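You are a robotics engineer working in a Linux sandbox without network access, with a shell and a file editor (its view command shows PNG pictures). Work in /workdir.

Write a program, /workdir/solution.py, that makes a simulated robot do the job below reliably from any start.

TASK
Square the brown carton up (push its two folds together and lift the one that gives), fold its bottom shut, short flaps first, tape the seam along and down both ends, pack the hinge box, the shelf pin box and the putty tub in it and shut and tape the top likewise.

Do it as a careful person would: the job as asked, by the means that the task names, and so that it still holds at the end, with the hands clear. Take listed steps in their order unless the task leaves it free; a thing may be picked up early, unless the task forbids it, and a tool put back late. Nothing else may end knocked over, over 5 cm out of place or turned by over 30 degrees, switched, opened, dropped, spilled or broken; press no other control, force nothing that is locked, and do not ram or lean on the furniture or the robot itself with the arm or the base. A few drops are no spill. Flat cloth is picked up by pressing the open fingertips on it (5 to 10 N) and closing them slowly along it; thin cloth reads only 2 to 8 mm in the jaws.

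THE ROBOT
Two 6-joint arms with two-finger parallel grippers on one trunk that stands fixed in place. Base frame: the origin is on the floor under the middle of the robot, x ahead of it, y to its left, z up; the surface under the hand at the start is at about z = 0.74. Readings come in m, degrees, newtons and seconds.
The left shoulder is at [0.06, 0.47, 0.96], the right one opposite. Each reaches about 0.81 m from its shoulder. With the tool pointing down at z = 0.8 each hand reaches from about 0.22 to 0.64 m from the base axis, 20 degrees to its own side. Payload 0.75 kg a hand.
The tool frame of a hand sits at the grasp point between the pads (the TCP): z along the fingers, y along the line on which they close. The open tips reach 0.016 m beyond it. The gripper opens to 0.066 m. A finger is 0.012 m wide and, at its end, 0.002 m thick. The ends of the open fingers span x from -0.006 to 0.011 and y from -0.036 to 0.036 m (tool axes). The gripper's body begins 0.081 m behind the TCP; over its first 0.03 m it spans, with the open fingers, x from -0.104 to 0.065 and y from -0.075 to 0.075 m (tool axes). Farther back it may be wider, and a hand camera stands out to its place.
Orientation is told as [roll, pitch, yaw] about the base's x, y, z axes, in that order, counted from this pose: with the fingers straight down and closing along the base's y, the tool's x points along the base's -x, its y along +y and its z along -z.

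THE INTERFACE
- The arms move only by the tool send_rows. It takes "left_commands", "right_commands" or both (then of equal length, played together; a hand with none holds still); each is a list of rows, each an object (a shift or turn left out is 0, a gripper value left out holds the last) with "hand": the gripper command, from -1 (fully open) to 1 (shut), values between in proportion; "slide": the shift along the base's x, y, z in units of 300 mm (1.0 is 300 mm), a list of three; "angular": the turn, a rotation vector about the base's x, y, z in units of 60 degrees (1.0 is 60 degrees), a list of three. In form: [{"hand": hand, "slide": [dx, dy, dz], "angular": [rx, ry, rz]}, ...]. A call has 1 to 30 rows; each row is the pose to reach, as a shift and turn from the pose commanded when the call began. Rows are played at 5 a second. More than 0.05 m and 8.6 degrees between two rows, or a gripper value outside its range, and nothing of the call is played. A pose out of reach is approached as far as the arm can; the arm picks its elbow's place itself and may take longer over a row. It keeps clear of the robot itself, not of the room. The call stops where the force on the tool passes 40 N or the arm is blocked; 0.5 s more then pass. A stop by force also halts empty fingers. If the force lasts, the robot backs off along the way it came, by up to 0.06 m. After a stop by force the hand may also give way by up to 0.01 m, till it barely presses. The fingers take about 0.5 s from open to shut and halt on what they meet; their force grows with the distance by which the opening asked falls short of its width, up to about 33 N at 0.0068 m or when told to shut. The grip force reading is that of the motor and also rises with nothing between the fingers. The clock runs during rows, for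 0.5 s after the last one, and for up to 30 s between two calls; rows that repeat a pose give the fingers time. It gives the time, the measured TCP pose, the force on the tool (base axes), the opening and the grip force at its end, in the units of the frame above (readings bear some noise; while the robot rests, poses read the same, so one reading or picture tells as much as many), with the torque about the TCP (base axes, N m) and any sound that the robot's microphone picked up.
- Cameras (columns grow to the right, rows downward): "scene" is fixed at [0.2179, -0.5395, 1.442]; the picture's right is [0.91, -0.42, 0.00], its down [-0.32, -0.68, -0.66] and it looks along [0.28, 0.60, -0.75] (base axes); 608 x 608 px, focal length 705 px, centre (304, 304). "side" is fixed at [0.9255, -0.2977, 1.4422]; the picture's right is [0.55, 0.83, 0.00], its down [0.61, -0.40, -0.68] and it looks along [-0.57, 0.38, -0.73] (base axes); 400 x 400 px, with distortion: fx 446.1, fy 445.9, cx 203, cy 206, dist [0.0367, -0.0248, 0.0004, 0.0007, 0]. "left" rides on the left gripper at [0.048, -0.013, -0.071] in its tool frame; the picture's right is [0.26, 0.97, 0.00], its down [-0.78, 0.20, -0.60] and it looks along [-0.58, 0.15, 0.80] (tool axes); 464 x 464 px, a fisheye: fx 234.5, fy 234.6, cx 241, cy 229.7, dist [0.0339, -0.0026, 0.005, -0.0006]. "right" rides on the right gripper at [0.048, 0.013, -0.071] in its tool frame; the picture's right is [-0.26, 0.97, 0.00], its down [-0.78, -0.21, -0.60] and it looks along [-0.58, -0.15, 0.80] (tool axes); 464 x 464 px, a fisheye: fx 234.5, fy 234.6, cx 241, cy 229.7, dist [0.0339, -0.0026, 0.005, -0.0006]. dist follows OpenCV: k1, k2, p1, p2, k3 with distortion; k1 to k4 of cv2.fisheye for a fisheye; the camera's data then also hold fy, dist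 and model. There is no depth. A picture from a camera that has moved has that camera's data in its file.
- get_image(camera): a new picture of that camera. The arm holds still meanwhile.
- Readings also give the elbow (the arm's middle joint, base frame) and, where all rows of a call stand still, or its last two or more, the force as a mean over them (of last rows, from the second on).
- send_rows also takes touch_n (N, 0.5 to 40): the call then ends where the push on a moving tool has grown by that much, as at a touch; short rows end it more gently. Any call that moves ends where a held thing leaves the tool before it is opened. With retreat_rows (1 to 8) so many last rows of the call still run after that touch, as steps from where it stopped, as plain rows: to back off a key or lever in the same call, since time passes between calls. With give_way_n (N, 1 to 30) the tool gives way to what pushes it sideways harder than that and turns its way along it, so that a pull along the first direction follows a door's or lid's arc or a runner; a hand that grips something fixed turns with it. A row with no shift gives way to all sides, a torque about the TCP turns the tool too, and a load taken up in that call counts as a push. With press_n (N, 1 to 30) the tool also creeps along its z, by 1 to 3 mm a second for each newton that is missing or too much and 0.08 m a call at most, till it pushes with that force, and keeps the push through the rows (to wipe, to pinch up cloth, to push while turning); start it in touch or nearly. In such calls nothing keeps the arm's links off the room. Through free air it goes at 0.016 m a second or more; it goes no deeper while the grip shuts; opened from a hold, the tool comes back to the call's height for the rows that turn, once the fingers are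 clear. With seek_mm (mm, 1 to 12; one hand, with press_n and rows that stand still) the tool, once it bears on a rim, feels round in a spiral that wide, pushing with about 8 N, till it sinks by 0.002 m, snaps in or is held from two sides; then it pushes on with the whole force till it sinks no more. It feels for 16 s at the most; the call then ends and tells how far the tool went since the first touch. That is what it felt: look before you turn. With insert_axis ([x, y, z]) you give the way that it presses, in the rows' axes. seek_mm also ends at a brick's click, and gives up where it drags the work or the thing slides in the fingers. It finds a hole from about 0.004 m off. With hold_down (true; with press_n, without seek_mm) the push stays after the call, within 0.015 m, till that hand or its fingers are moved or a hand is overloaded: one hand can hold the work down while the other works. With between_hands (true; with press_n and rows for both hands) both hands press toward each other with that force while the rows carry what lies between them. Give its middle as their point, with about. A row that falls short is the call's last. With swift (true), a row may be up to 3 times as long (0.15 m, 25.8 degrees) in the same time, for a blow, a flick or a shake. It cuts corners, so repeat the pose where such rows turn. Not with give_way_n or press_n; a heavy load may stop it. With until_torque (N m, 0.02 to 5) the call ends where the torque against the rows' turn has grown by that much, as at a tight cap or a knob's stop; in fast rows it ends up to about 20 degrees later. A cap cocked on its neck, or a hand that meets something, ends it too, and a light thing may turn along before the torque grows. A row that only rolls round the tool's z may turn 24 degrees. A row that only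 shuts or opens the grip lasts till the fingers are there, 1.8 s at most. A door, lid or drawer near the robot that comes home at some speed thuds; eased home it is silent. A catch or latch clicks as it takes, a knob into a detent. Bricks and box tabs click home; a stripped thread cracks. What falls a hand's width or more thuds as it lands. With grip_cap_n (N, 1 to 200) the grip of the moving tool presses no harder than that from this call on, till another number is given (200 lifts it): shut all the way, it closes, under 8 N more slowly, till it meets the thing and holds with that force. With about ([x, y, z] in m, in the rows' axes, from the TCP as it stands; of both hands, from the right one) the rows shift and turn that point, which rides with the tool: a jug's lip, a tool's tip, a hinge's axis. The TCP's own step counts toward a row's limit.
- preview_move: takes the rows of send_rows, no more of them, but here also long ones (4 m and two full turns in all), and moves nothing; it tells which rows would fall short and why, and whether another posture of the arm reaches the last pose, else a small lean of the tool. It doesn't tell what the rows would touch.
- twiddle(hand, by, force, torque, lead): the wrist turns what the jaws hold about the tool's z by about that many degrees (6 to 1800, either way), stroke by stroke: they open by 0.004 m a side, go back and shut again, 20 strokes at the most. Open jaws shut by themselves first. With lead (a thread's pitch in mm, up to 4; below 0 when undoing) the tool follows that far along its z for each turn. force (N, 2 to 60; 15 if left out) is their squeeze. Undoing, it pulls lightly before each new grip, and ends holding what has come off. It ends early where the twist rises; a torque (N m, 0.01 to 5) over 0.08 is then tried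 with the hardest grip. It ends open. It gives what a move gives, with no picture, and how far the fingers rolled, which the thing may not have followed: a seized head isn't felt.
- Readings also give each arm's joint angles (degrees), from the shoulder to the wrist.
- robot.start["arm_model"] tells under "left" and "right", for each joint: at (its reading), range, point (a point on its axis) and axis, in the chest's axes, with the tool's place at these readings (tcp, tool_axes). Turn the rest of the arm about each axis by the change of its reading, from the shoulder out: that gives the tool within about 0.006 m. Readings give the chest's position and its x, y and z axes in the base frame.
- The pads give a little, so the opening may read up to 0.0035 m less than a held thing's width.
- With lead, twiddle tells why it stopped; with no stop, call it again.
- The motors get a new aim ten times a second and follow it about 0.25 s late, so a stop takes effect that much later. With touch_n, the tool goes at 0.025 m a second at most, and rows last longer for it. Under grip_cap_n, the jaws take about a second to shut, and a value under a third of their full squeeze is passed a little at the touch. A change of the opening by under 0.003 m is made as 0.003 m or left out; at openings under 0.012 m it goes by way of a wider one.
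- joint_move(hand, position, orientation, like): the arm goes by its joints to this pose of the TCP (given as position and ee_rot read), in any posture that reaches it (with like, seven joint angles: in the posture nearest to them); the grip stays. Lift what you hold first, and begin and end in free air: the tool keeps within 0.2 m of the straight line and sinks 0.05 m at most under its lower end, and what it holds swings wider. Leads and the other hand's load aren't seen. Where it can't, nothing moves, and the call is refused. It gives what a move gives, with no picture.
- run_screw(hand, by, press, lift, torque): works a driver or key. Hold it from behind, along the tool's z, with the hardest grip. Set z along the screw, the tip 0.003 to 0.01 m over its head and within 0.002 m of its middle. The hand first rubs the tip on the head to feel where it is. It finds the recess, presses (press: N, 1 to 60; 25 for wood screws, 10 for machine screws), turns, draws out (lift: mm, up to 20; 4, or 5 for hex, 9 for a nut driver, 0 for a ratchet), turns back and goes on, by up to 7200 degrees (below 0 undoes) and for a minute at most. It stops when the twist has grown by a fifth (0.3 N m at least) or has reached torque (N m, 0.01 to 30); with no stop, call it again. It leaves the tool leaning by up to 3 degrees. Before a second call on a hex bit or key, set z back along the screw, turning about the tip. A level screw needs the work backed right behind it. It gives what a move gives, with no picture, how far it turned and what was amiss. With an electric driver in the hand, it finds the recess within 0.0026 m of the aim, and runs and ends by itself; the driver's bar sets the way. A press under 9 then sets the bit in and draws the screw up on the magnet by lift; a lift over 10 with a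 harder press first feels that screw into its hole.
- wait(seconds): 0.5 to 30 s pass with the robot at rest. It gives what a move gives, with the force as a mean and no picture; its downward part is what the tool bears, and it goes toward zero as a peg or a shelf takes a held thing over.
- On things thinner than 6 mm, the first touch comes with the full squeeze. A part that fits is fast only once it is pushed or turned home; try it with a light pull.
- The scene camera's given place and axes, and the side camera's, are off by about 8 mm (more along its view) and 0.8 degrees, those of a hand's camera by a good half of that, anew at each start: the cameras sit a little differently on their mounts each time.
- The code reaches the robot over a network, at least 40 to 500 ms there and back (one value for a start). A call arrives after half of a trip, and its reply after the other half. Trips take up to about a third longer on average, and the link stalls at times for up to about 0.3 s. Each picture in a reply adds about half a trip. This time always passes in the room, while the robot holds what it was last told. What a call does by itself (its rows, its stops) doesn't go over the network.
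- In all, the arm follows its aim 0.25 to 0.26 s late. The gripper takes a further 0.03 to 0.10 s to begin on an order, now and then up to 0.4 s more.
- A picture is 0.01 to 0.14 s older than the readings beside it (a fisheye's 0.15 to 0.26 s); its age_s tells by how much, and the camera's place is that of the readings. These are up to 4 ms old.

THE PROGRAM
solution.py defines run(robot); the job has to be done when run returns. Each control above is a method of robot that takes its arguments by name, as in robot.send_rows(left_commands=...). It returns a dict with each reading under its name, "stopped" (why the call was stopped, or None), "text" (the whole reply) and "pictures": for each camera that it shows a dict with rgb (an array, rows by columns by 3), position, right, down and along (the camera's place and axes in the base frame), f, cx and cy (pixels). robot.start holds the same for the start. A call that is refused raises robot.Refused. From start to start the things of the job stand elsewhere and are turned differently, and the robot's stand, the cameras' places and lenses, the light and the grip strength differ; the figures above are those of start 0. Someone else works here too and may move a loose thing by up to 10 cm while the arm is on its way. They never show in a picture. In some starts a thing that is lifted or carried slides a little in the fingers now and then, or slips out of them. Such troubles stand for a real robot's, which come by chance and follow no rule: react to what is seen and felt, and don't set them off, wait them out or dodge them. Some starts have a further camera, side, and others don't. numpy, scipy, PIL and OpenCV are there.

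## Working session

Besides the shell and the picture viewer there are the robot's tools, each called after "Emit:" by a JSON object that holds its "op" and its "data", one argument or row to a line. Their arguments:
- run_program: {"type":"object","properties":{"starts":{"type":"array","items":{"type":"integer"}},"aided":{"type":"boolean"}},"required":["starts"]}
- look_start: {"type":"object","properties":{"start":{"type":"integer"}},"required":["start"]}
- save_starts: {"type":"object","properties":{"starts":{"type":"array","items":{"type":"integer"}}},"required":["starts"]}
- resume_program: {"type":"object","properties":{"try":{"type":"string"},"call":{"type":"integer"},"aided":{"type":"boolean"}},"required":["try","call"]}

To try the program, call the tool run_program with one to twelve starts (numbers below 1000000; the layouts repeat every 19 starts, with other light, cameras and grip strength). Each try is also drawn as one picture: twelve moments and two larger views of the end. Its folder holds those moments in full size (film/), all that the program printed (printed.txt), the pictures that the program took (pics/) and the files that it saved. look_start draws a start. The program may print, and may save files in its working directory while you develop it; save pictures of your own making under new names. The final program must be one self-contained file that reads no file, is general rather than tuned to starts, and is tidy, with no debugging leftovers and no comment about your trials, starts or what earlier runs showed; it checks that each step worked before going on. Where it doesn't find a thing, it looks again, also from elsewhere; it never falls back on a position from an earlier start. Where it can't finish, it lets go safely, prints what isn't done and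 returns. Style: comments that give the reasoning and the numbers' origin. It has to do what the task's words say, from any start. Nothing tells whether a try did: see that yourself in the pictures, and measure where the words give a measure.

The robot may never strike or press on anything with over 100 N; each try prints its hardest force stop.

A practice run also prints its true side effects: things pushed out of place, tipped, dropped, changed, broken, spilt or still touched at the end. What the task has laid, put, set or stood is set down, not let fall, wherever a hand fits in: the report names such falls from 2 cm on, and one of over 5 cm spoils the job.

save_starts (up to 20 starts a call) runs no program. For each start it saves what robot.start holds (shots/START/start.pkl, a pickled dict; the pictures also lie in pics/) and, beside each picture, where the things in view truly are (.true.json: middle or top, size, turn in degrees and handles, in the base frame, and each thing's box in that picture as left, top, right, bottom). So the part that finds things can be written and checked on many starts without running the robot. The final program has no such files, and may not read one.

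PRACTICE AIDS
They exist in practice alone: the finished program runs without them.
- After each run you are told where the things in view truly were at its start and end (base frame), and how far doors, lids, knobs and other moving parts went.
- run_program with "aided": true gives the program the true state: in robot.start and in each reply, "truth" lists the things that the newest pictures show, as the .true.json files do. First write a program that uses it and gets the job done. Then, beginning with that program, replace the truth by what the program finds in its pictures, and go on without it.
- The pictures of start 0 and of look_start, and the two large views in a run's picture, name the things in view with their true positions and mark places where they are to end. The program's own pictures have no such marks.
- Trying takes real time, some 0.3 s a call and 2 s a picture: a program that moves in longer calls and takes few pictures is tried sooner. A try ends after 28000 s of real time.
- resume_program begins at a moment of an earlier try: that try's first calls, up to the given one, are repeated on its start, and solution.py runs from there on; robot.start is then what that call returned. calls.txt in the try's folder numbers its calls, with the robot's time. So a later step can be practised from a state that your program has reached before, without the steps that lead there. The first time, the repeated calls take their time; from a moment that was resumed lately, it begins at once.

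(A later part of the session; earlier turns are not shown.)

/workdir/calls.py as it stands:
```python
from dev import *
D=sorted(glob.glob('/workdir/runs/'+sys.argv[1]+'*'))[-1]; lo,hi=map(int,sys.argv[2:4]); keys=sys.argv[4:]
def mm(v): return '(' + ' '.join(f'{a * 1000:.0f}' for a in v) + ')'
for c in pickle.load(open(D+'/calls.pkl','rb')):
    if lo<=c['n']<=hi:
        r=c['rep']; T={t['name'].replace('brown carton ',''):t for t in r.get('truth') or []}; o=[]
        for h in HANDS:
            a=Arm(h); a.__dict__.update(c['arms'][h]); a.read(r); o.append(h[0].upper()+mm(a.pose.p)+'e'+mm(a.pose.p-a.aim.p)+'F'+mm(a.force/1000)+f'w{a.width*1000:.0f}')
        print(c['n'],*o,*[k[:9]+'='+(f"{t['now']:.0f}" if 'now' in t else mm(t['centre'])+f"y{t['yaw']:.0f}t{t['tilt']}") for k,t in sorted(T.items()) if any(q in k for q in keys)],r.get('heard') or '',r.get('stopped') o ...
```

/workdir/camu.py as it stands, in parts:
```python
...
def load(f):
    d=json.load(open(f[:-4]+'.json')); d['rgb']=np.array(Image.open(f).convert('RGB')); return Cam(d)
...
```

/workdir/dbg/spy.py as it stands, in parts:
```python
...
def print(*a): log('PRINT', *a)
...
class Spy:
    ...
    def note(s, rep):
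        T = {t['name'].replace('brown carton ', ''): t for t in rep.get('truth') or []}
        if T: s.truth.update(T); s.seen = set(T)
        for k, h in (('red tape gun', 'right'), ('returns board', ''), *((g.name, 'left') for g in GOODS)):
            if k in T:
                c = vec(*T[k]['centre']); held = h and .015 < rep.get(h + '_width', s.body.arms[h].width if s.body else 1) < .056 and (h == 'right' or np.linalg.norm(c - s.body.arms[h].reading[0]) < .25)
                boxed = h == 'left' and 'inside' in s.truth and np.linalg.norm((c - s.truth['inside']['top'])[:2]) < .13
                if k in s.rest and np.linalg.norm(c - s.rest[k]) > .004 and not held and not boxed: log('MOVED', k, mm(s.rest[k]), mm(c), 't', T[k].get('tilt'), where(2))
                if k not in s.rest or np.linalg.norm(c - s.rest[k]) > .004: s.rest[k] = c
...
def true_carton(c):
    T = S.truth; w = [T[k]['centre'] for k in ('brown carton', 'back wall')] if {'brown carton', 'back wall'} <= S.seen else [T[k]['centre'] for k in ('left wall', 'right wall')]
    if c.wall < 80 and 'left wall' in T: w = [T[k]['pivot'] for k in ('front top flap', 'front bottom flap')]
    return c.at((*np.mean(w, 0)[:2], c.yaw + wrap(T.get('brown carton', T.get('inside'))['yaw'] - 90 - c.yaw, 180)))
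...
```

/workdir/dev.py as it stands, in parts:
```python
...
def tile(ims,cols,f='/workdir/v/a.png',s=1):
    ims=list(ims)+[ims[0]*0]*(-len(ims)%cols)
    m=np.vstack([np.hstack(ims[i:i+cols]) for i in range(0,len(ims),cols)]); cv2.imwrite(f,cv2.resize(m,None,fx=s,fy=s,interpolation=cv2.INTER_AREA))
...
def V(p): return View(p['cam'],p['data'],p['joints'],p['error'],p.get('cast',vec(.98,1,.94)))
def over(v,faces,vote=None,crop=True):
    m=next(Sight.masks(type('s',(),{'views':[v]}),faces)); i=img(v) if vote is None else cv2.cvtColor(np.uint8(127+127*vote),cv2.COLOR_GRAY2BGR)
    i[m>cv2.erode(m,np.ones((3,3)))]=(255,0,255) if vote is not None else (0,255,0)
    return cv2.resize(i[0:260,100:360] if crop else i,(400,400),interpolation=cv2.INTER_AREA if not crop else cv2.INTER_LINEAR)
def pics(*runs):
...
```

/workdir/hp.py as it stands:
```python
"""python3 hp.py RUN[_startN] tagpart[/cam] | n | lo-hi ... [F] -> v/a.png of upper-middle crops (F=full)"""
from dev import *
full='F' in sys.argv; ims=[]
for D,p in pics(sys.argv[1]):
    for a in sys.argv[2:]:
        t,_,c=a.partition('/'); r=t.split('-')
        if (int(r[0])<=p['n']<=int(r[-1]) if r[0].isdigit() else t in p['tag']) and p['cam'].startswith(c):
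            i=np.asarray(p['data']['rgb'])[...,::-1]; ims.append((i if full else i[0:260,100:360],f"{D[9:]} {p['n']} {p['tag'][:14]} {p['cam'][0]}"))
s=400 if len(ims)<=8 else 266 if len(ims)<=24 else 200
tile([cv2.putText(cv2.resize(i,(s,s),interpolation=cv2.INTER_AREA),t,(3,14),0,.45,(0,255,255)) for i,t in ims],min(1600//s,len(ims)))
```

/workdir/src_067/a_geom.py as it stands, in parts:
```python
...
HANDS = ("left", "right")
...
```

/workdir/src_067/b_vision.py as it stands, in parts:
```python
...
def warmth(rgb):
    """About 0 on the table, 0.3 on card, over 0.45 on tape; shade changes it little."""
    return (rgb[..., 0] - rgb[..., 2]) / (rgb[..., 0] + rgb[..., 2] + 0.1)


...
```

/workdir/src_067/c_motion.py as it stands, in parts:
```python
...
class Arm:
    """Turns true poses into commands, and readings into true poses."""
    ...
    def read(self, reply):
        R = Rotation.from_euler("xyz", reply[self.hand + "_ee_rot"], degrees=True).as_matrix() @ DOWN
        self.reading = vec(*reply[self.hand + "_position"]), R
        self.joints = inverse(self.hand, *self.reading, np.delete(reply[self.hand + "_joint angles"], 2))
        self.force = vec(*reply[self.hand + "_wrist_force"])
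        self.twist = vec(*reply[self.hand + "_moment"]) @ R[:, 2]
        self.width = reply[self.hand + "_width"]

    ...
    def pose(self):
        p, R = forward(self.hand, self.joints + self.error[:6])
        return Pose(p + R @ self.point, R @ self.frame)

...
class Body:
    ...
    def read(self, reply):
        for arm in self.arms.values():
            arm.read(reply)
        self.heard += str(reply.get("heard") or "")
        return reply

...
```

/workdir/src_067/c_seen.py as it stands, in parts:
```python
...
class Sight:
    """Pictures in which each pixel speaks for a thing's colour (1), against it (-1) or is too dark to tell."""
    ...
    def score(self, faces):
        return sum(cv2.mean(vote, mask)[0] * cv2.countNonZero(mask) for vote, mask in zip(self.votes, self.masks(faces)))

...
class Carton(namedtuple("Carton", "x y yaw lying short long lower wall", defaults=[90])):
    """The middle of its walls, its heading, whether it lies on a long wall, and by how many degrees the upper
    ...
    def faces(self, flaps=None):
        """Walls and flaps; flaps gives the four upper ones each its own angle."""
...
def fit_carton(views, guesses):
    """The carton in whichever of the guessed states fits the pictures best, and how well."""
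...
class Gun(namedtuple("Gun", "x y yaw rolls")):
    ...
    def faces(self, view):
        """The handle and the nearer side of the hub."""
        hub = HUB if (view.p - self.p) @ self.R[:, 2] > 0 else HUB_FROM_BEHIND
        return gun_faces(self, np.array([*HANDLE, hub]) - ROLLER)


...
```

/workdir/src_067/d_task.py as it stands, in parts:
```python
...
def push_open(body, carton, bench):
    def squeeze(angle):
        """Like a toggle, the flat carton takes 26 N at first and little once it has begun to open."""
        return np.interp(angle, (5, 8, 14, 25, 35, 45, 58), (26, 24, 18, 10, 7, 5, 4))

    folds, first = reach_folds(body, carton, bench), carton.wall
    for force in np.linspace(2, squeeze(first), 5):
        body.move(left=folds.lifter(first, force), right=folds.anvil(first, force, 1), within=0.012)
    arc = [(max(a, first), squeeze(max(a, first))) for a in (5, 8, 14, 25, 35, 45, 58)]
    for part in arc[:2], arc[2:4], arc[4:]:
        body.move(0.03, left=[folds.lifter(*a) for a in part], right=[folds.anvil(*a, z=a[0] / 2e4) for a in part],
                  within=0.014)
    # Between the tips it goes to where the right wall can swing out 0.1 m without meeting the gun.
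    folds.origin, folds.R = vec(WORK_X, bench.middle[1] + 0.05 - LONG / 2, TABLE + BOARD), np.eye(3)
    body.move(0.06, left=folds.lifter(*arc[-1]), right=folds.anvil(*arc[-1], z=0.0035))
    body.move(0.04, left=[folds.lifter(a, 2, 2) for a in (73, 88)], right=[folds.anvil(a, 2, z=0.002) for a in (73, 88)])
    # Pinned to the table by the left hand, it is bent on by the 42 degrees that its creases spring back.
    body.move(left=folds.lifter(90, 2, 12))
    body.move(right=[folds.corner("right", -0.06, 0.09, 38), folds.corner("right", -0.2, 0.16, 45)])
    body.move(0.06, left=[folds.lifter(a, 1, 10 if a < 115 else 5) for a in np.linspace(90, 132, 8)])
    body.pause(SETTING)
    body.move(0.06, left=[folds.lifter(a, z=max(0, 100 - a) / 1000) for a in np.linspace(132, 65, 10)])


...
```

View /workdir/v/a.png

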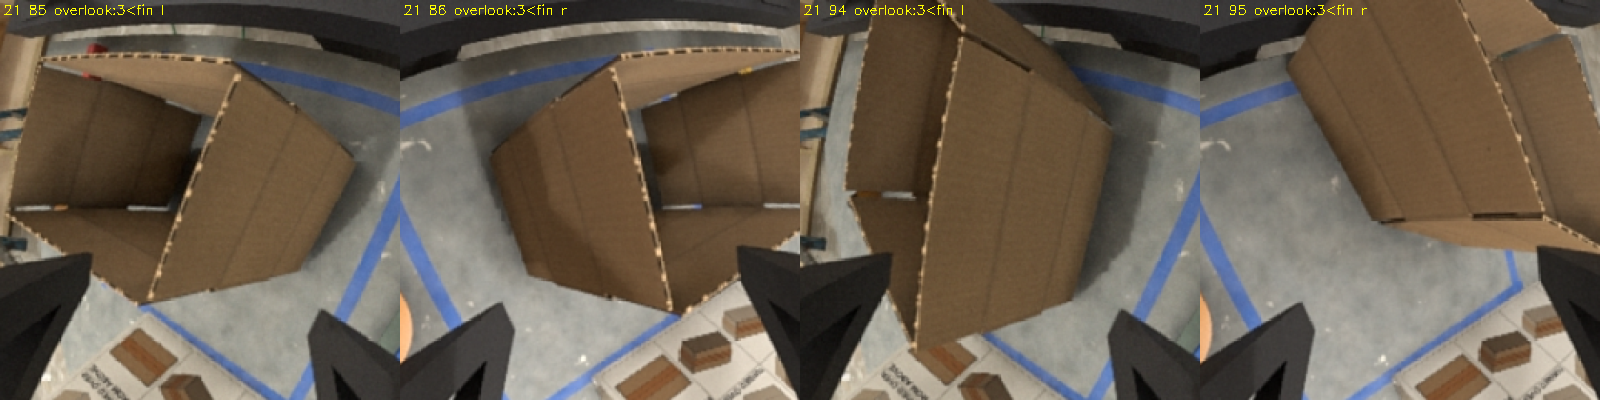

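```bash
cd /workdir && cat > t37.py <<'E'
from dev import *
for r in sys.argv[1:]:
  for D in sorted(glob.glob(f'runs/{r}*')):
    out=[]
    for p in pickle.load(open(D+'/pics.pkl','rb')):
        if p['cam']=='right' and 'overlook' in p['tag'] and 45<p['n']<125:
            w=[t['now'] if n!='back wall' else 180-t['now'] for n,t in p['truth'].items() if 'wall' in n and n in p['seen']]
            out.append(f"{p['n']}:{w[0]:.1f}")
    C=pickle.load(open(D+'/calls.pkl','rb')); e=[]
    for c in C:
        if c['where'].startswith('crease_short_flaps:3') :
            for h in HANDS:
                a=Arm(h); a.__dict__.update(c['arms'][h]); a.read(c['rep']); e.append(str(np.round((a.pose.p-a.aim.p)*1000).astype(int)))
            break
    print(D[5:],*out[:5],*e)
E
python3 t37.py 065 066 067
```

```text
065_start10 70:89.4 78:87.5 90:85.3 102:87.4 116:87.6 [ 1  2 -1] [ 1 -2 -3]
065_start13 68:90.3 76:87.8 85:86.3 94:87.4 110:89.9 [ 2  4 -1] [ 1 -3 -2]
065_start8 71:90.7 79:89.1 92:87.8 100:87.6 113:87.8 [ 0  2 -1] [ 1 -3 -1]
065_start9 72:89.8 80:90.0 91:88.4 103:88.3 116:89.9 [ 0  3 -1] [ 2 -4 -2]
066_start0 69:90.1 77:88.8 90:86.0 98:87.4 109:89.0 [ 2  4 -1] [ 2 -3 -1]
066_start11 72:90.5 80:85.9 89:86.2 101:87.4 114:89.9 [ 2  3 -1] [ 2 -4 -2]
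066_start12 73:89.9 81:89.9 94:88.4 103:87.9 116:87.8 [ 0  3 -2] [ 0 -3 -1]
066_start14 72:89.1 80:88.8 91:87.8 103:87.7 116:87.7 [ 0  2 -1] [ 2 -2 -1]
066_start15 72:90.5 80:88.1 91:85.9 99:87.4 112:89.8 [ 3  3 -2] [ 1 -4 -2]
066_start16 72:89.3 80:89.0 89:87.7 97:87.7 109:89.9 [1 3 0] [ 1 -2 -2]
066_start17 70:88.7 78:86.8 89:86.9 98:87.4 112:89.9 [ 2  4 -2] [ 2 -4 -3]
066_start18 71:90.8 79:87.5 88:86.2 96:87.4 108:89.9 [ 2  5 -2] [ 1 -4 -1]
067_start16 70:89.4 78:89.0 91:87.1 99:87.5 112:87.5 [ 1  4 -1] [ 1 -2 -2]
067_start20 68:89.1 76:89.1 86:87.5 95:87.5 111:89.9 [ 1  2 -1] [ 2 -4 -3]
067_start21 69:88.7 77:85.7 86:84.4 95:46.5 99:46.5 [ 0  5 -3] [ 5 -7 -5]
067_start22 68:90.1 76:88.3 89:88.1 98:88.0 111:89.9 [ 0  3 -2] [ 1 -3 -1]
067_start23 68:90.7 76:89.5 85:88.3 94:87.9 108:89.9 [ 1  4 -2] [ 2 -4 -2]
067_start24 74:89.9 82:88.8 93:86.0 101:87.4 113:89.9 [ 2  3 -2] [ 2 -3 -1]
067_start25 73:89.8 81:89.8 93:84.2 103:87.4 115:89.9 [ 1  4 -1] [ 2 -4 -3]
067_start26 73:90.7 81:87.7 90:86.0 98:87.4 112:89.8 [ 3  5 -2] [ 2 -3  0]
```

```bash
cd /workdir && sed -n '12,200p' runs/067_start24/log.txt | cut -c1-150 | grep -v "Backing off: stopped" | awk 'NR<48 || !/roll/' | head -110
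```

```text
[113] fold_shut:15 (383 -2) 6  s45 l25 w90 err(-2 2 -0) q0.64 BB=25 FB=26 LB=84 RB=84
[123] fold_shut:15 (382 0) 9  s85 l50 w90 err(-3 3 -1) q0.72 BB=50 FB=51 LB=87 RB=87
[123] PRINT Done: fold the bottom shut
[131] shift:17 (372 -9) 43  s85 l50 w90 err(-4 3 -1) q0.72 BB=50 FB=51 LB=87 RB=87
[134] find_gun:6 (472 -318) 5 r0/1 q0.68 err(-2 1 -0)
[138] take_gun:4 (471 -318) 4 r0/1 q0.73 err(-3 1 -0)
[151]     tape:5 gun moved (1 -0 14) q0.42 err(2 -4 1)
[153]   roll (-145 -54) (-1 -140 -54) 2 slip (4 -3 2) jaw(-3 -4 0)(43 -5 -23) M-5 head7 tilt-3 
[155]   roll (-126 -54) (1 -125 -61) 4 slip (6 -3 1) jaw(-1 -4 0)(42 -6 -22) M33 head4 tilt-3 
[156]   roll (-126 -54) (0 -127 -62) 3 slip (8 -27 -5) jaw(-1 -4 8)(41 -5 -23) M98 head4 tilt-3 
[157]   roll (-126 -54) (-2 -127 -62) 2 slip (7 -36 -8) jaw(-4 -4 10)(40 -4 -23) M109 head6 tilt-3 
[158]   roll (-126 2) (5 -125 -7) 2 slip (11 -34 -8) jaw(-1 -3 10)(41 -5 -23) M105 head4 tilt-2 rip, rip
[159]   roll (-100 45) (13 -99 35) 0 slip (18 -4 -4) jaw(2 -1 1)(39 -7 -23) M-7 head1 tilt-0 
[161]     tape_up_first_end:5 gun moved (7 -0 -13) q0.38 err(3 -5 4)
[162]   roll (-100 25) (-0 -98 21) 0 slip (4 -5 3) jaw(-0 -1 1)(39 -6 -23) M-4 head3 tilt-0 
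[165]   roll (-87 12) (-4 -89 11) 1 slip (2 -4 3) jaw(-0 -1 1)(39 -6 -23) M-8 head4 tilt-0 rip
[166]   roll (-66 12) (-5 -68 11) -1 slip (0 -4 4) jaw(-2 -2 1)(39 -5 -23) M-18 head5 tilt-0 rip, rip
[170]   roll (0 12) (1 -7 10) 11 slip (1 -4 -1) jaw(-1 -2 1)(38 -6 -24) M11 head3 tilt-0 rip, rip
[171]   roll (114 12) (0 106 11) 16 slip (0 -5 -1) jaw(-0 -2 1)(38 -6 -24) M22 head3 tilt-1 rip, rip, rip
[172]   roll (137 -2) (8 138 -14) 54 slip (10 -6 -5) jaw(-0 1 0)(33 -4 -24) M-35 head4 tilt-2 
[176]   roll (126 -2) (9 128 -26) 53 slip (8 -3 -8) jaw(1 1 -1)(32 -4 -24) M-87 head3 tilt-2 
[177]   roll (126 -2) (10 127 -28) 53 slip (7 12 -30) jaw(2 1 -9)(31 -5 -24) M-120 head2 tilt-2 rip
[178]   roll (126 -54) (10 127 -68) 53 slip (7 14 -33) jaw(2 1 -10)(30 -5 -24) M-102 head2 tilt-1 rip
[179]   roll (126 -40) (7 130 -55) 32 slip (5 24 -22) jaw(2 -0 -10)(33 -7 -23) M-85 head1 tilt0 snap
[180]   roll (137 -40) (6 156 -64) 38 slip (4 22 -26) jaw(2 -0 -10)(31 -6 -24) M-23 head1 tilt-1 
[182]   roll (-170 75) (12 -151 69) -5 slip (21 13 -3) jaw(3 4 -4)(36 -7 -22) M-8 head-1 tilt5 
[185] STOP lay_gun_down:11<seal:13 stopped in row 15 (right hand): the arm was blocked; the commanded pose is now the measured one
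[186] STOP lay_gun_down:11<seal:13 stopped in row 6 (right hand): the arm was blocked; the commanded pose is now the measured one
[187] STOP lay_gun_down:11<seal:13 stopped in row 7 (right hand): the arm was blocked; the commanded pose is now the measured one
[195] seal:16 (375 -12) 43  s85 l50 w90 err(-3 1 -2) q0.67 
[198] find_gun:6 (540 -313) 8 r0/1 q0.71 err(-2 4 -0)
[202] take_gun:4 (538 -313) 7 r0/1 q0.72 err(-3 2 -0)
[218]     tape:5 gun moved (-1 0 13) q0.11 err(2 -3 -7)
[218]   check tape:5 0.60
[220]   roll (-145 -54) (-32 -142 -51) 3 slip (-25 -4 3) jaw(-3 -17 0)(41 -6 5) M-5 head5 tilt-16 
[222]   roll (-126 -54) (-29 -125 -59) 5 slip (-24 -5 3) jaw(-2 -17 0)(40 -5 5) M45 head3 tilt-16 
[223]   roll (-126 -54) (-26 -126 -60) 4 slip (-19 -29 -4) jaw(1 -16 8)(39 -5 6) M100 head1 tilt-15 
[224]   roll (-126 -54) (-25 -126 -60) 3 slip (-17 -39 -7) jaw(2 -16 11)(39 -5 6) M97 head0 tilt-15 
[225]   roll (-126 -54) (-27 -125 -61) 3 slip (-18 -48 -12) jaw(1 -16 14)(38 -5 6) M109 head2 tilt-15 
[226]   roll (-126 2) (-27 -126 -5) 3 slip (-20 -50 -12) jaw(-1 -16 14)(38 -5 6) M97 head4 tilt-15 
[227]   roll (-100 45) (-22 -99 34) 1 slip (-18 -5 -4) jaw(2 -16 1)(35 -6 7) M-4 head0 tilt-15 
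[229]     tape_up_first_end:5 gun moved (6 -0 13) q0.05 err(2 -4 -5)
[230]   roll (-100 25) (-24 -98 18) 1 slip (-18 -6 -4) jaw(-0 -16 1)(35 -5 7) M-8 head2 tilt-14 
[232]   roll (-87 12) (-24 -90 14) 1 slip (-22 -4 -3) jaw(-1 -16 0)(36 -6 6) M-16 head3 tilt-14 
[233]   roll (-66 12) (-24 -66 14) -1 slip (-24 -2 -2) jaw(1 -17 0)(36 -6 6) M-26 head1 tilt-15 
[237]   roll (0 12) (-25 -2 14) 11 slip (-25 -2 2) jaw(1 -18 0)(34 -5 7) M10 head-2 tilt-16 
[238]   roll (114 12) (-27 108 15) 17 slip (-31 -5 4) jaw(-0 -19 1)(34 -6 7) M18 head-3 tilt-18 
[261] seal:16 (377 -14) 44  s85 l50 w90 err(-3 1 -1) q0.67 
[264] find_gun:6 (552 -297) 14 r0/1 q0.63 err(-0 -4 -0)
[269] take_gun:4 (550 -293) 15 r0/1 q0.59 err(-1 1 -0)
[278]   offset take_gun:16 8
[286] find_gun:6 (447 -311) 10 r0/1 q0.71 err(-4 0 0)
[289] find_gun:6 (446 -310) 11 r0/1 q0.85 err(-4 3 0)
[292] find_gun:6 (450 -309) 11 r0/1 q0.67 err(-1 4 0)
[295] find_gun:6 (448 -308) 15 r0/1 q0.77 err(1 14 0)
[295] find_gun:9 (448 -309) 11 r0/4 q0.75 err(-3 3 0)
[299] take_gun:4 (448 -310) 10 r0/1 q0.74 err(-3 1 0)
[315]     tape:5 gun moved (-2 0 14) q0.37 err(-1 -5 3)
[315]   check tape:5 0.58
[326]     tape_up_first_end:5 gun moved (10 0 -11) q0.34 err(5 -5 5)
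[359] seal:16 (382 -18) 45  s85 l50 w90 err(-2 1 -2) q0.70 
[362] find_gun:6 (536 -317) 8 r0/1 q0.67 err(-0 2 0)
[366] take_gun:4 (533 -318) 7 r0/1 q0.74 err(-3 1 0)
[380]     tape:5 gun moved (-0 -0 20) q0.39 err(1 -5 11)
[380]   check tape:5 0.62
[391]     tape_up_first_end:5 gun moved (8 0 -17) q0.30 err(3 -4 7)
[424] seal:16 (382 -20) 45  s85 l50 w90 err(-3 2 -2) q0.72 
[427] find_gun:6 (537 -318) 7 r0/1 q0.71 err(-1 1 -0)
[431] take_gun:4 (536 -317) 7 r0/1 q0.74 err(-3 1 0)
[448]     tape:5 gun moved (-1 0 2) q0.44 err(-0 -1 8)
[448]   check tape:5 0.60
[458]     tape_up_first_end:5 gun moved (9 -0 -6) q0.34 err(3 -5 1)
[488] seal:16 (387 -21) 48  s90 l60 w90 err(-4 3 -1) q0.69 
[491] find_gun:6 (537 -306) 11 r0/1 q0.69 err(-3 2 0)
[495] take_gun:4 (537 -306) 11 r0/1 q0.73 err(-3 1 -0)
[511]     tape:5 gun moved (0 0 20) q0.38 err(2 -5 8)
[521]     tape_up_first_end:5 gun moved (7 -0 -16) q0.32 err(3 -6 5)
[551] seal:16 (391 -26) 48  s90 l60 w90 err(-2 1 -2) q0.68 
[561] shift:17 (375 -13) 46  s90 l60 w90 err(-2 1 -1) q0.66 
[564] find_gun:6 (535 -319) 8 r0/1 q0.75 err(-3 0 -0)
[568] take_gun:4 (536 -318) 7 r0/1 q0.74 err(-3 1 -0)
[581]     tape:5 gun moved (-1 -0 22) q0.37 err(-1 -6 7)
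[583] STOP tape_up_first_end:1<tape:8 stopped in row 7 (right hand): the held thing left the tool; the commanded pose is now the measured 
[584] STOP lift_off:10<seal:12 stopped in row 1 (right hand): the held thing left the tool; the commanded pose is now the measured 
[584] PRINT Gave up, as stopped in row 1 (right hand): the held thing left the tool; the commanded pose is now the measured one. Not done: tape the bo
```

```bash
cd /workdir && python3 hp.py 067_start24 inspect_tape F
```

```text
Traceback (most recent call last):
  File "/workdir/hp.py", line 10, in <module>
    tile([cv2.putText(cv2.resize(i,(s,s),interpolation=cv2.INTER_AREA),t,(3,14),0,.45,(0,255,255)) for i,t in ims],min(1600//s,len(ims)))
    ~~~~^^^^^^^^^^^^^^^^^^^^^^^^^^^^^^^^^^^^^^^^^^^^^^^^^^^^^^^^^^^^^^^^^^^^^^^^^^^^^^^^^^^^^^^^^^^^^^^^^^^^^^^^^^^^^^^^^^^^^^^^^^^^^^^^^
  File "/workdir/dev.py", line 10, in tile
    ims=list(ims)+[ims[0]*0]*(-len(ims)%cols)
                   ~~~^^^
IndexError: list index out of range
```

View /workdir/v/a.png

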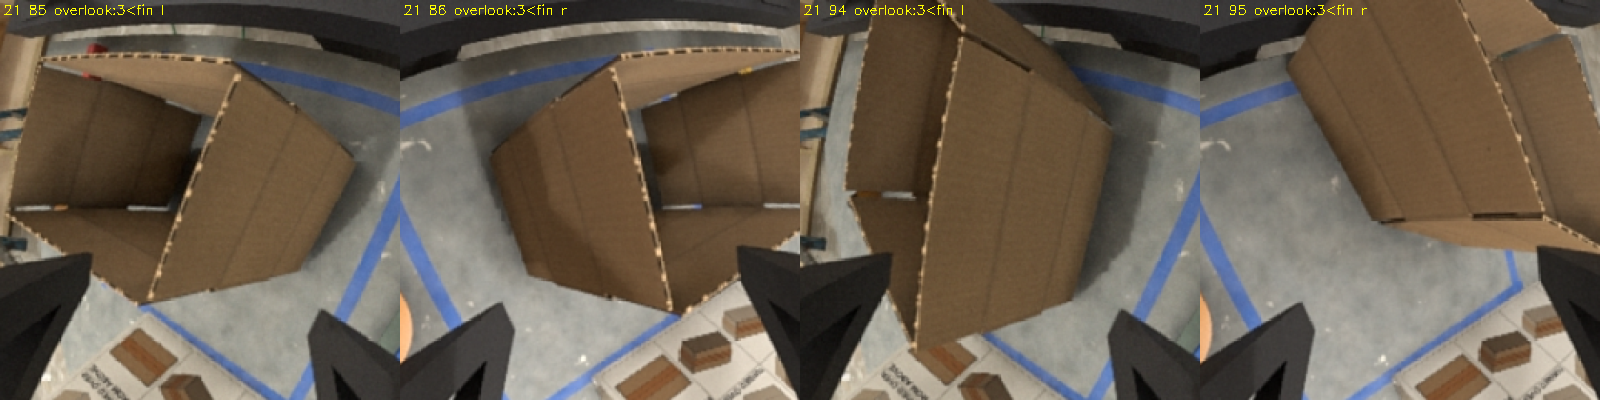

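```bash
cd /workdir && cat > t38.py <<'E'
from dev import *
P=[p for _,p in pics('067_start24') if p['n'] in (194,195)]
views=[V(p) for p in P]; s=Sight(views,card); G=[Carton(*g) for g in P[1]['guesses']]; ims=[]
for g in G:
    c,q=fit_carton(views,[g]); print(c,q,s.score(c.faces()))
    ims+=[over(v,c.faces()) for v in views]+[over(v,c.faces(),w) for v,w in zip(views,s.votes)]
tile(ims,4)
E
python3 t38.py; python3 calls.py 067_start24 182 192 gun;  python3 calls.py 067_start24 199 213 gun
```

```text
Carton(x=np.float64(0.3745742750435035), y=np.float64(-0.011440477075661282), yaw=np.float64(43.57683047036019), lying=False, short=90, long=65, lower=0, wall=90) 0.6740532 36838.962610814386
Carton(x=np.float64(0.375209013008635), y=np.float64(-0.011810408805319665), yaw=np.float64(43.261190931824984), lying=False, short=85, long=50, lower=0, wall=90) 0.66775596 36592.4977736337
182 L(407 42 923)e(-2 3 -4)F(-4 3 19)w0 R(487 -136 992)e(-2 -3 -3)F(-5 -2 -4)w22 red tape =(527 -164 1126)y87t95  
183 L(410 41 1004)e(1 2 -4)F(0 -1 -4)w0 R(487 -135 993)e(-2 -2 -2)F(-4 -3 -5)w22 red tape =(528 -163 1126)y85t95  
184 L(410 41 1007)e(1 2 -1)F(1 -1 -3)w0 R(382 -328 774)e(-30 15 14)F(-4 2 10)w27 red tape =(404 -324 850)y161t90  
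185 L(410 41 1008)e(1 2 -0)F(-1 1 0)w0 R(418 -372 785)e(-134 -3 19)F(2 -1 2)w26 red tape =(419 -332 847)y-109t65  stopped in row 15 (right hand): the arm was blocked; the commanded pose is now the measured one
186 L(410 41 1008)e(0 0 0)F(-1 1 -0)w0 R(417 -367 783)e(-163 7 19)F(2 1 1)w26 red tape =(425 -333 849)y-109t65  stopped in row 6 (right hand): the arm was blocked; the commanded pose is now the measured one
187 L(410 41 1008)e(-0 -0 0)F(-1 0 0)w0 R(429 -367 784)e(-151 7 20)F(4 1 -0)w25 red tape =(437 -335 853)y-96t60  stopped in row 7 (right hand): the arm was blocked; the commanded pose is now the measured one
188 L(410 41 1008)e(0 0 0)F(-1 -1 -0)w0 R(581 -365 769)e(1 9 5)F(-0 -0 0)w19 red tape =(508 -328 781)y7t5  
189 L(410 41 1008)e(0 0 0)F(-1 0 -0)w0 R(378 -353 752)e(1 1 6)F(2 1 0)w45 red tape =(507 -330 769)y8t0  
190 L(410 41 1008)e(0 -0 -0)F(1 -0 1)w0 R(380 -364 929)e(-0 1 9)F(0 1 -4)w45 red tape =(507 -330 769)y8t0  
191 L(410 41 1008)e(0 -0 -0)F(-1 -1 1)w0 R(381 -250 1051)e(1 0 1)F(0 -0 -3)w45  
192 L(389 181 1079)e(-1 -0 9)F(1 -1 -3)w65 R(391 -200 1070)e(1 -1 0)F(-5 -2 -2)w66  
199 L(390 181 1082)e(-0 1 12)F(3 -1 -2)w65 R(454 -351 914)e(-4 1 -3)F(-6 -0 -0)w66 red tape =(507 -330 769)y8t0  
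200 L(390 182 1083)e(-0 1 13)F(2 -1 -1)w65 R(459 -350 816)e(0 1 -1)F(1 0 2)w45 red tape =(507 -330 769)y8t0  
201 L(390 182 1083)e(-0 1 13)F(2 -1 -2)w65 R(458 -351 815)e(-0 1 -2)F(2 -1 2)w45 red tape =(507 -330 769)y8t0  
203 L(390 182 1083)e(-0 1 13)F(2 -1 -1)w65 R(456 -350 792)e(-1 1 0)F(1 0 2)w45 red tape =(507 -330 769)y8t0  
204 L(390 182 1084)e(-0 1 14)F(2 -1 -1)w65 R(456 -351 747)e(-1 0 2)F(-1 -1 7)w45 red tape =(507 -330 769)y8t0  
205 L(390 182 1084)e(-0 1 14)F(2 -1 -1)w65 R(455 -351 747)e(-2 0 -2)F(4 1 -3)w45 red tape =(507 -330 769)y8t0  
206 L(390 182 1084)e(-0 1 14)F(3 -1 -1)w65 R(455 -351 748)e(-2 -0 -1)F(4 0 -3)w45 red tape =(507 -330 769)y8t0  
207 L(390 182 1084)e(-0 1 14)F(1 -1 -1)w65 R(457 -353 749)e(1 -2 0)F(6 1 0)w22 red tape =(509 -335 774)y8t8  
208 L(390 182 1084)e(-0 1 14)F(2 0 -1)w65 R(457 -353 749)e(0 -2 -0)F(4 1 1)w22 red tape =(509 -336 774)y8t8  
210 L(390 182 1085)e(-0 1 15)F(2 -0 -1)w65 R(435 -345 760)e(-5 -2 -4)F(5 -0 -8)w22 red tape =(483 -293 890)y-88t67  
211 L(390 182 1086)e(-0 1 16)F(2 -1 1)w65 R(396 -341 755)e(-4 -1 -3)F(2 0 -3)w22 red tape =(452 -356 894)y-135t80  
212 L(390 182 1086)e(-0 1 16)F(2 -0 -1)w65 R(501 -150 947)e(-5 0 -2)F(-5 -3 -4)w22 red tape =(552 -174 1086)y-132t75  
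213 L(373 -13 1005)e(-2 -1 10)F(-3 6 -1)w65 R(502 -150 947)e(-4 0 -2)F(-5 -3 -4)w22 red tape =(553 -174 1086)y-132t75  
```

View /workdir/v/a.png

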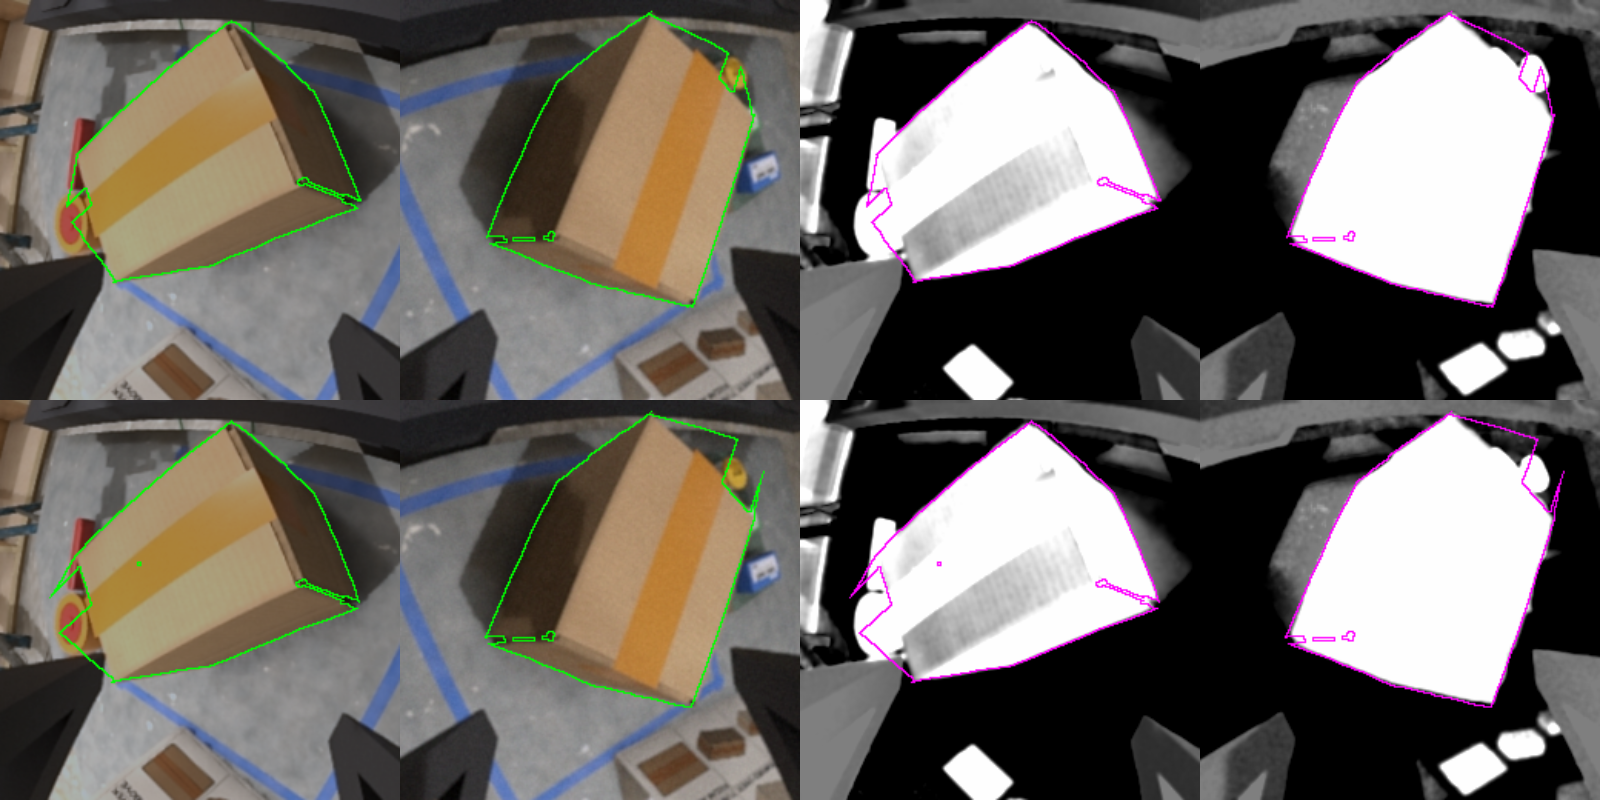

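```bash
cd /workdir && nproc && cat > t39.py <<'E'
from dev import *
import dev
from multiprocessing import Pool
cv2.setNumThreads(1)
A=pics(*sys.argv[2:]); P=[(A[i][0],A[i-1][1],A[i][1]) for i in range(len(A)) if 'guesses' in A[i][1] and 'overlook' in A[i][1]['tag']]
def card2(rgb):
    w=warmth(rgb); return np.minimum((w-.12)/.07,np.maximum(0,(.46-w)/.07))
if sys.argv[1]=='2': dev.card=card2
def one(i):
    D,a,b=P[i]; c,q=fit_carton([V(a),V(b)],[Carton(*g) for g in b['guesses']]); T=b['truth']; S=a['seen']|b['seen']
    w=[T[k]['centre'] for k in (('brown carton','back wall') if {'brown carton','back wall'}<=S else ('left wall','right wall'))]
    e=np.linalg.norm(np.mean(w,0)[:2]-c[:2])*1000
    up='top' if c.lower else 'bottom'
    L=min(T[f'{s} {up} flap']['now'] for s in('front','back')); Sh=min(T[f'{s} {up} flap']['now'] for s in('left','right'))
    return D[1:].replace('_start','_'),b['n'],c.lying,round(e) if c.wall>70 else 0,c.long,round(L),c.short,round(Sh),round(float(q),2)
R=Pool(2).map(one,range(len(P)))
print(len(R),'q',np.percentile([r[8] for r in R],[2,10,50]),'err',np.percentile([r[3] for r in R],[50,90,98]))
for r in R:
    if r[3]>12 or r[8]<.53 or not r[2] and (abs(r[4]-r[5])>11 or r[5]<12 and abs(r[6]-r[7])>15): print(*r[:2],*r[3:],end='; ')
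E
time python3 t39.py 1 066 067; echo; python3 t39.py 2 066 067
```

```text
2
321 q [0.56 0.64 0.73] err [3. 7. 8.]
66_0 109 5 0 1 35 55 0.58; 66_12 103 2 0 0 35 56 0.7; 66_14 210 1 75 90 90 90 0.72; 66_15 99 3 0 -2 40 56 0.7; 66_18 96 6 0 -2 40 56 0.71; 66_18 202 7 65 90 40 90 0.64; 67_21 95 15 5 1 0 0 0.23; 67_21 99 17 5 1 0 0 0.25; 67_21 103 8 5 1 0 0 0.24; 67_22 204 3 65 90 40 90 0.64; 67_24 195 3 50 90 85 90 0.67; 67_24 261 3 50 90 85 90 0.67; 67_24 359 3 50 90 85 90 0.7; 67_24 424 4 50 90 85 90 0.72; 67_24 488 5 60 90 90 90 0.69; 67_24 551 2 60 90 90 90 0.68; 67_24 561 2 60 90 90 90 0.66; 67_25 93 4 0 0 0 0 0.5; 67_25 220 6 70 90 40 90 0.67; 67_26 98 3 0 -2 35 54 0.67; 67_26 206 3 70 90 90 90 0.74; 
321 q [0.56 0.67 0.77] err [3. 7. 8.]
66_15 99 3 0 -2 40 56 0.7; 66_18 96 5 0 -2 40 56 0.71; 66_18 202 7 65 90 90 90 0.73; 67_21 95 15 5 1 0 0 0.23; 67_21 99 17 5 1 0 0 0.25; 67_21 103 8 5 1 0 0 0.24; 67_24 561 2 60 90 90 90 0.73; 67_25 93 4 0 0 0 0 0.5; 
real	2m7.828s
user	3m56.690s
sys	0m2.144s
```

```bash
cd /workdir && cat > jn.py <<'E'
from dev import *
D=sorted(glob.glob('/workdir/runs/'+sys.argv[1]+'*'))[-1]; lo,hi=map(int,sys.argv[2:4]); h=sys.argv[4]
for c in pickle.load(open(D+'/calls.pkl','rb')):
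    if lo<=c['n']<=hi: print(c['n'],c['where'][:30],np.delete(c['rep'][h+'_joint angles'],2).round(),c['arms'][h]['goal'].round(),round(c['rep']['time_s'],1),np.array(c['rep'][h+'_moment']))
E
python3 jn.py 067_start24 182 189 right; python3 jn.py 067_start24 204 212 right; grep -c . runs/067_start24/calls.txt; ls runs/067_start24/film; grep -E "STOP|MOVED" runs/067_start24/log.txt | cut -c1-120
```

```text
182 lift_off:7<seal:12 [ 30.   3. 102. -54. -26.  49.] [ 30.   3. 102. -54. -26.  49.] 370.0 [-0.01  0.13 -0.13]
183 lift_off:10<seal:12 [ 30.   3. 102. -55. -26.  50.] [ 30.   3. 102. -54. -26.  49.] 372.5 [-0.09  0.07 -0.04]
184 lay_gun_down:11<seal:13 [ -6.  21. 123. -90. -85.  47.] [ -6.  21. 123. -91. -85.  37.] 379.4 [ 0.49  1.88 -0.43]
185 lay_gun_down:11<seal:13 [  11.   32.   87. -132. -100.   66.] [  16.   20.  118. -167.  -58.    6.] 383.1 [-0.4   0.48  0.16]
186 lay_gun_down:11<seal:13 [  10.   32.   88. -129.  -99.   66.] [  16.   23.  124. -168.  -36.   -2.] 385.0 [-0.26  0.47  0.12]
187 lay_gun_down:11<seal:13 [  11.   32.   87. -132. -100.   63.] [  16.   23.  124. -168.  -36.   -2.] 387.1 [-0.34  0.36  0.15]
188 lay_gun_down:11<seal:13 [  15.   23.  123. -167.  -38.   -5.] [  16.   23.  124. -168.  -36.   -2.] 392.8 [-0.15  0.12 -0.05]
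189 grip:1<leave_gun:3 [  15.   23.  123. -167.  -37.   -5.] [  16.   23.  124. -168.  -36.   -2.] 393.9 [-0.09  0.15  0.07]
204 take_gun:10<fetch_gun:12 [  11.   36.   99. -167.  -56.   -9.] [  11.   37.   99. -167.  -56.   -9.] 422.2 [-0.14  0.13  0.04]
205 take_gun:12<fetch_gun:12 [  11.   36.   99. -167.  -56.   -9.] [  11.   36.   99. -167.  -56.   -9.] 423.1 [ 0.02 -0.17  0.  ]
206 settle:8<take_gun:13 [  11.   36.   99. -167.  -56.   -9.] [  11.   36.   99. -167.  -56.   -9.] 423.9 [-0.01  0.15  0.02]
207 grip:1<take_gun:14 [  11.   36.   99. -167.  -56.   -9.] [  11.   36.   99. -167.  -56.   -9.] 425.5 [-0.08  0.24  0.06]
208 pause:1<take_gun:15 [  11.   36.   99. -167.  -56.   -9.] [  11.   36.   99. -167.  -56.   -9.] 426.7 [-0.1   0.19  0.03]
210 seal:9<job:8 [ -1.  27. 115. -95. -83.  37.] [ -1.  27. 115. -95. -84.  37.] 434.0 [0.04 0.11 0.12]
211 seal:9<job:8 [ -4.  23. 146. -55. -92.  11.] [ -4.  22. 146. -55. -92.  10.] 436.5 [-0.09  0.21  0.01]
212 tape:2<seal:11 [ 27.   7. 107. -49. -34.  42.] [ 27.   7. 106. -48. -35.  41.] 441.0 [ 0.09 -0.01  0.14]
586
00_0s.png
01_32s.png
02_80s.png
03_128s.png
04_189s.png
05_304s.png
06_423s.png
07_647s.png
08_758s.png
09_887s.png
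10_1091s.png
11_1238s.png
[185] STOP lay_gun_down:11<seal:13 stopped in row 15 (right hand): the arm was blocked; the commanded pose is now the me
[186] STOP lay_gun_down:11<seal:13 stopped in row 6 (right hand): the arm was blocked; the commanded pose is now the mea
[187] STOP lay_gun_down:11<seal:13 stopped in row 7 (right hand): the arm was blocked; the commanded pose is now the mea
[583] STOP tape_up_first_end:1<tape:8 stopped in row 7 (right hand): the held thing left the tool; the commanded pose is
[584] STOP lift_off:10<seal:12 stopped in row 1 (right hand): the held thing left the tool; the commanded pose is now th
```

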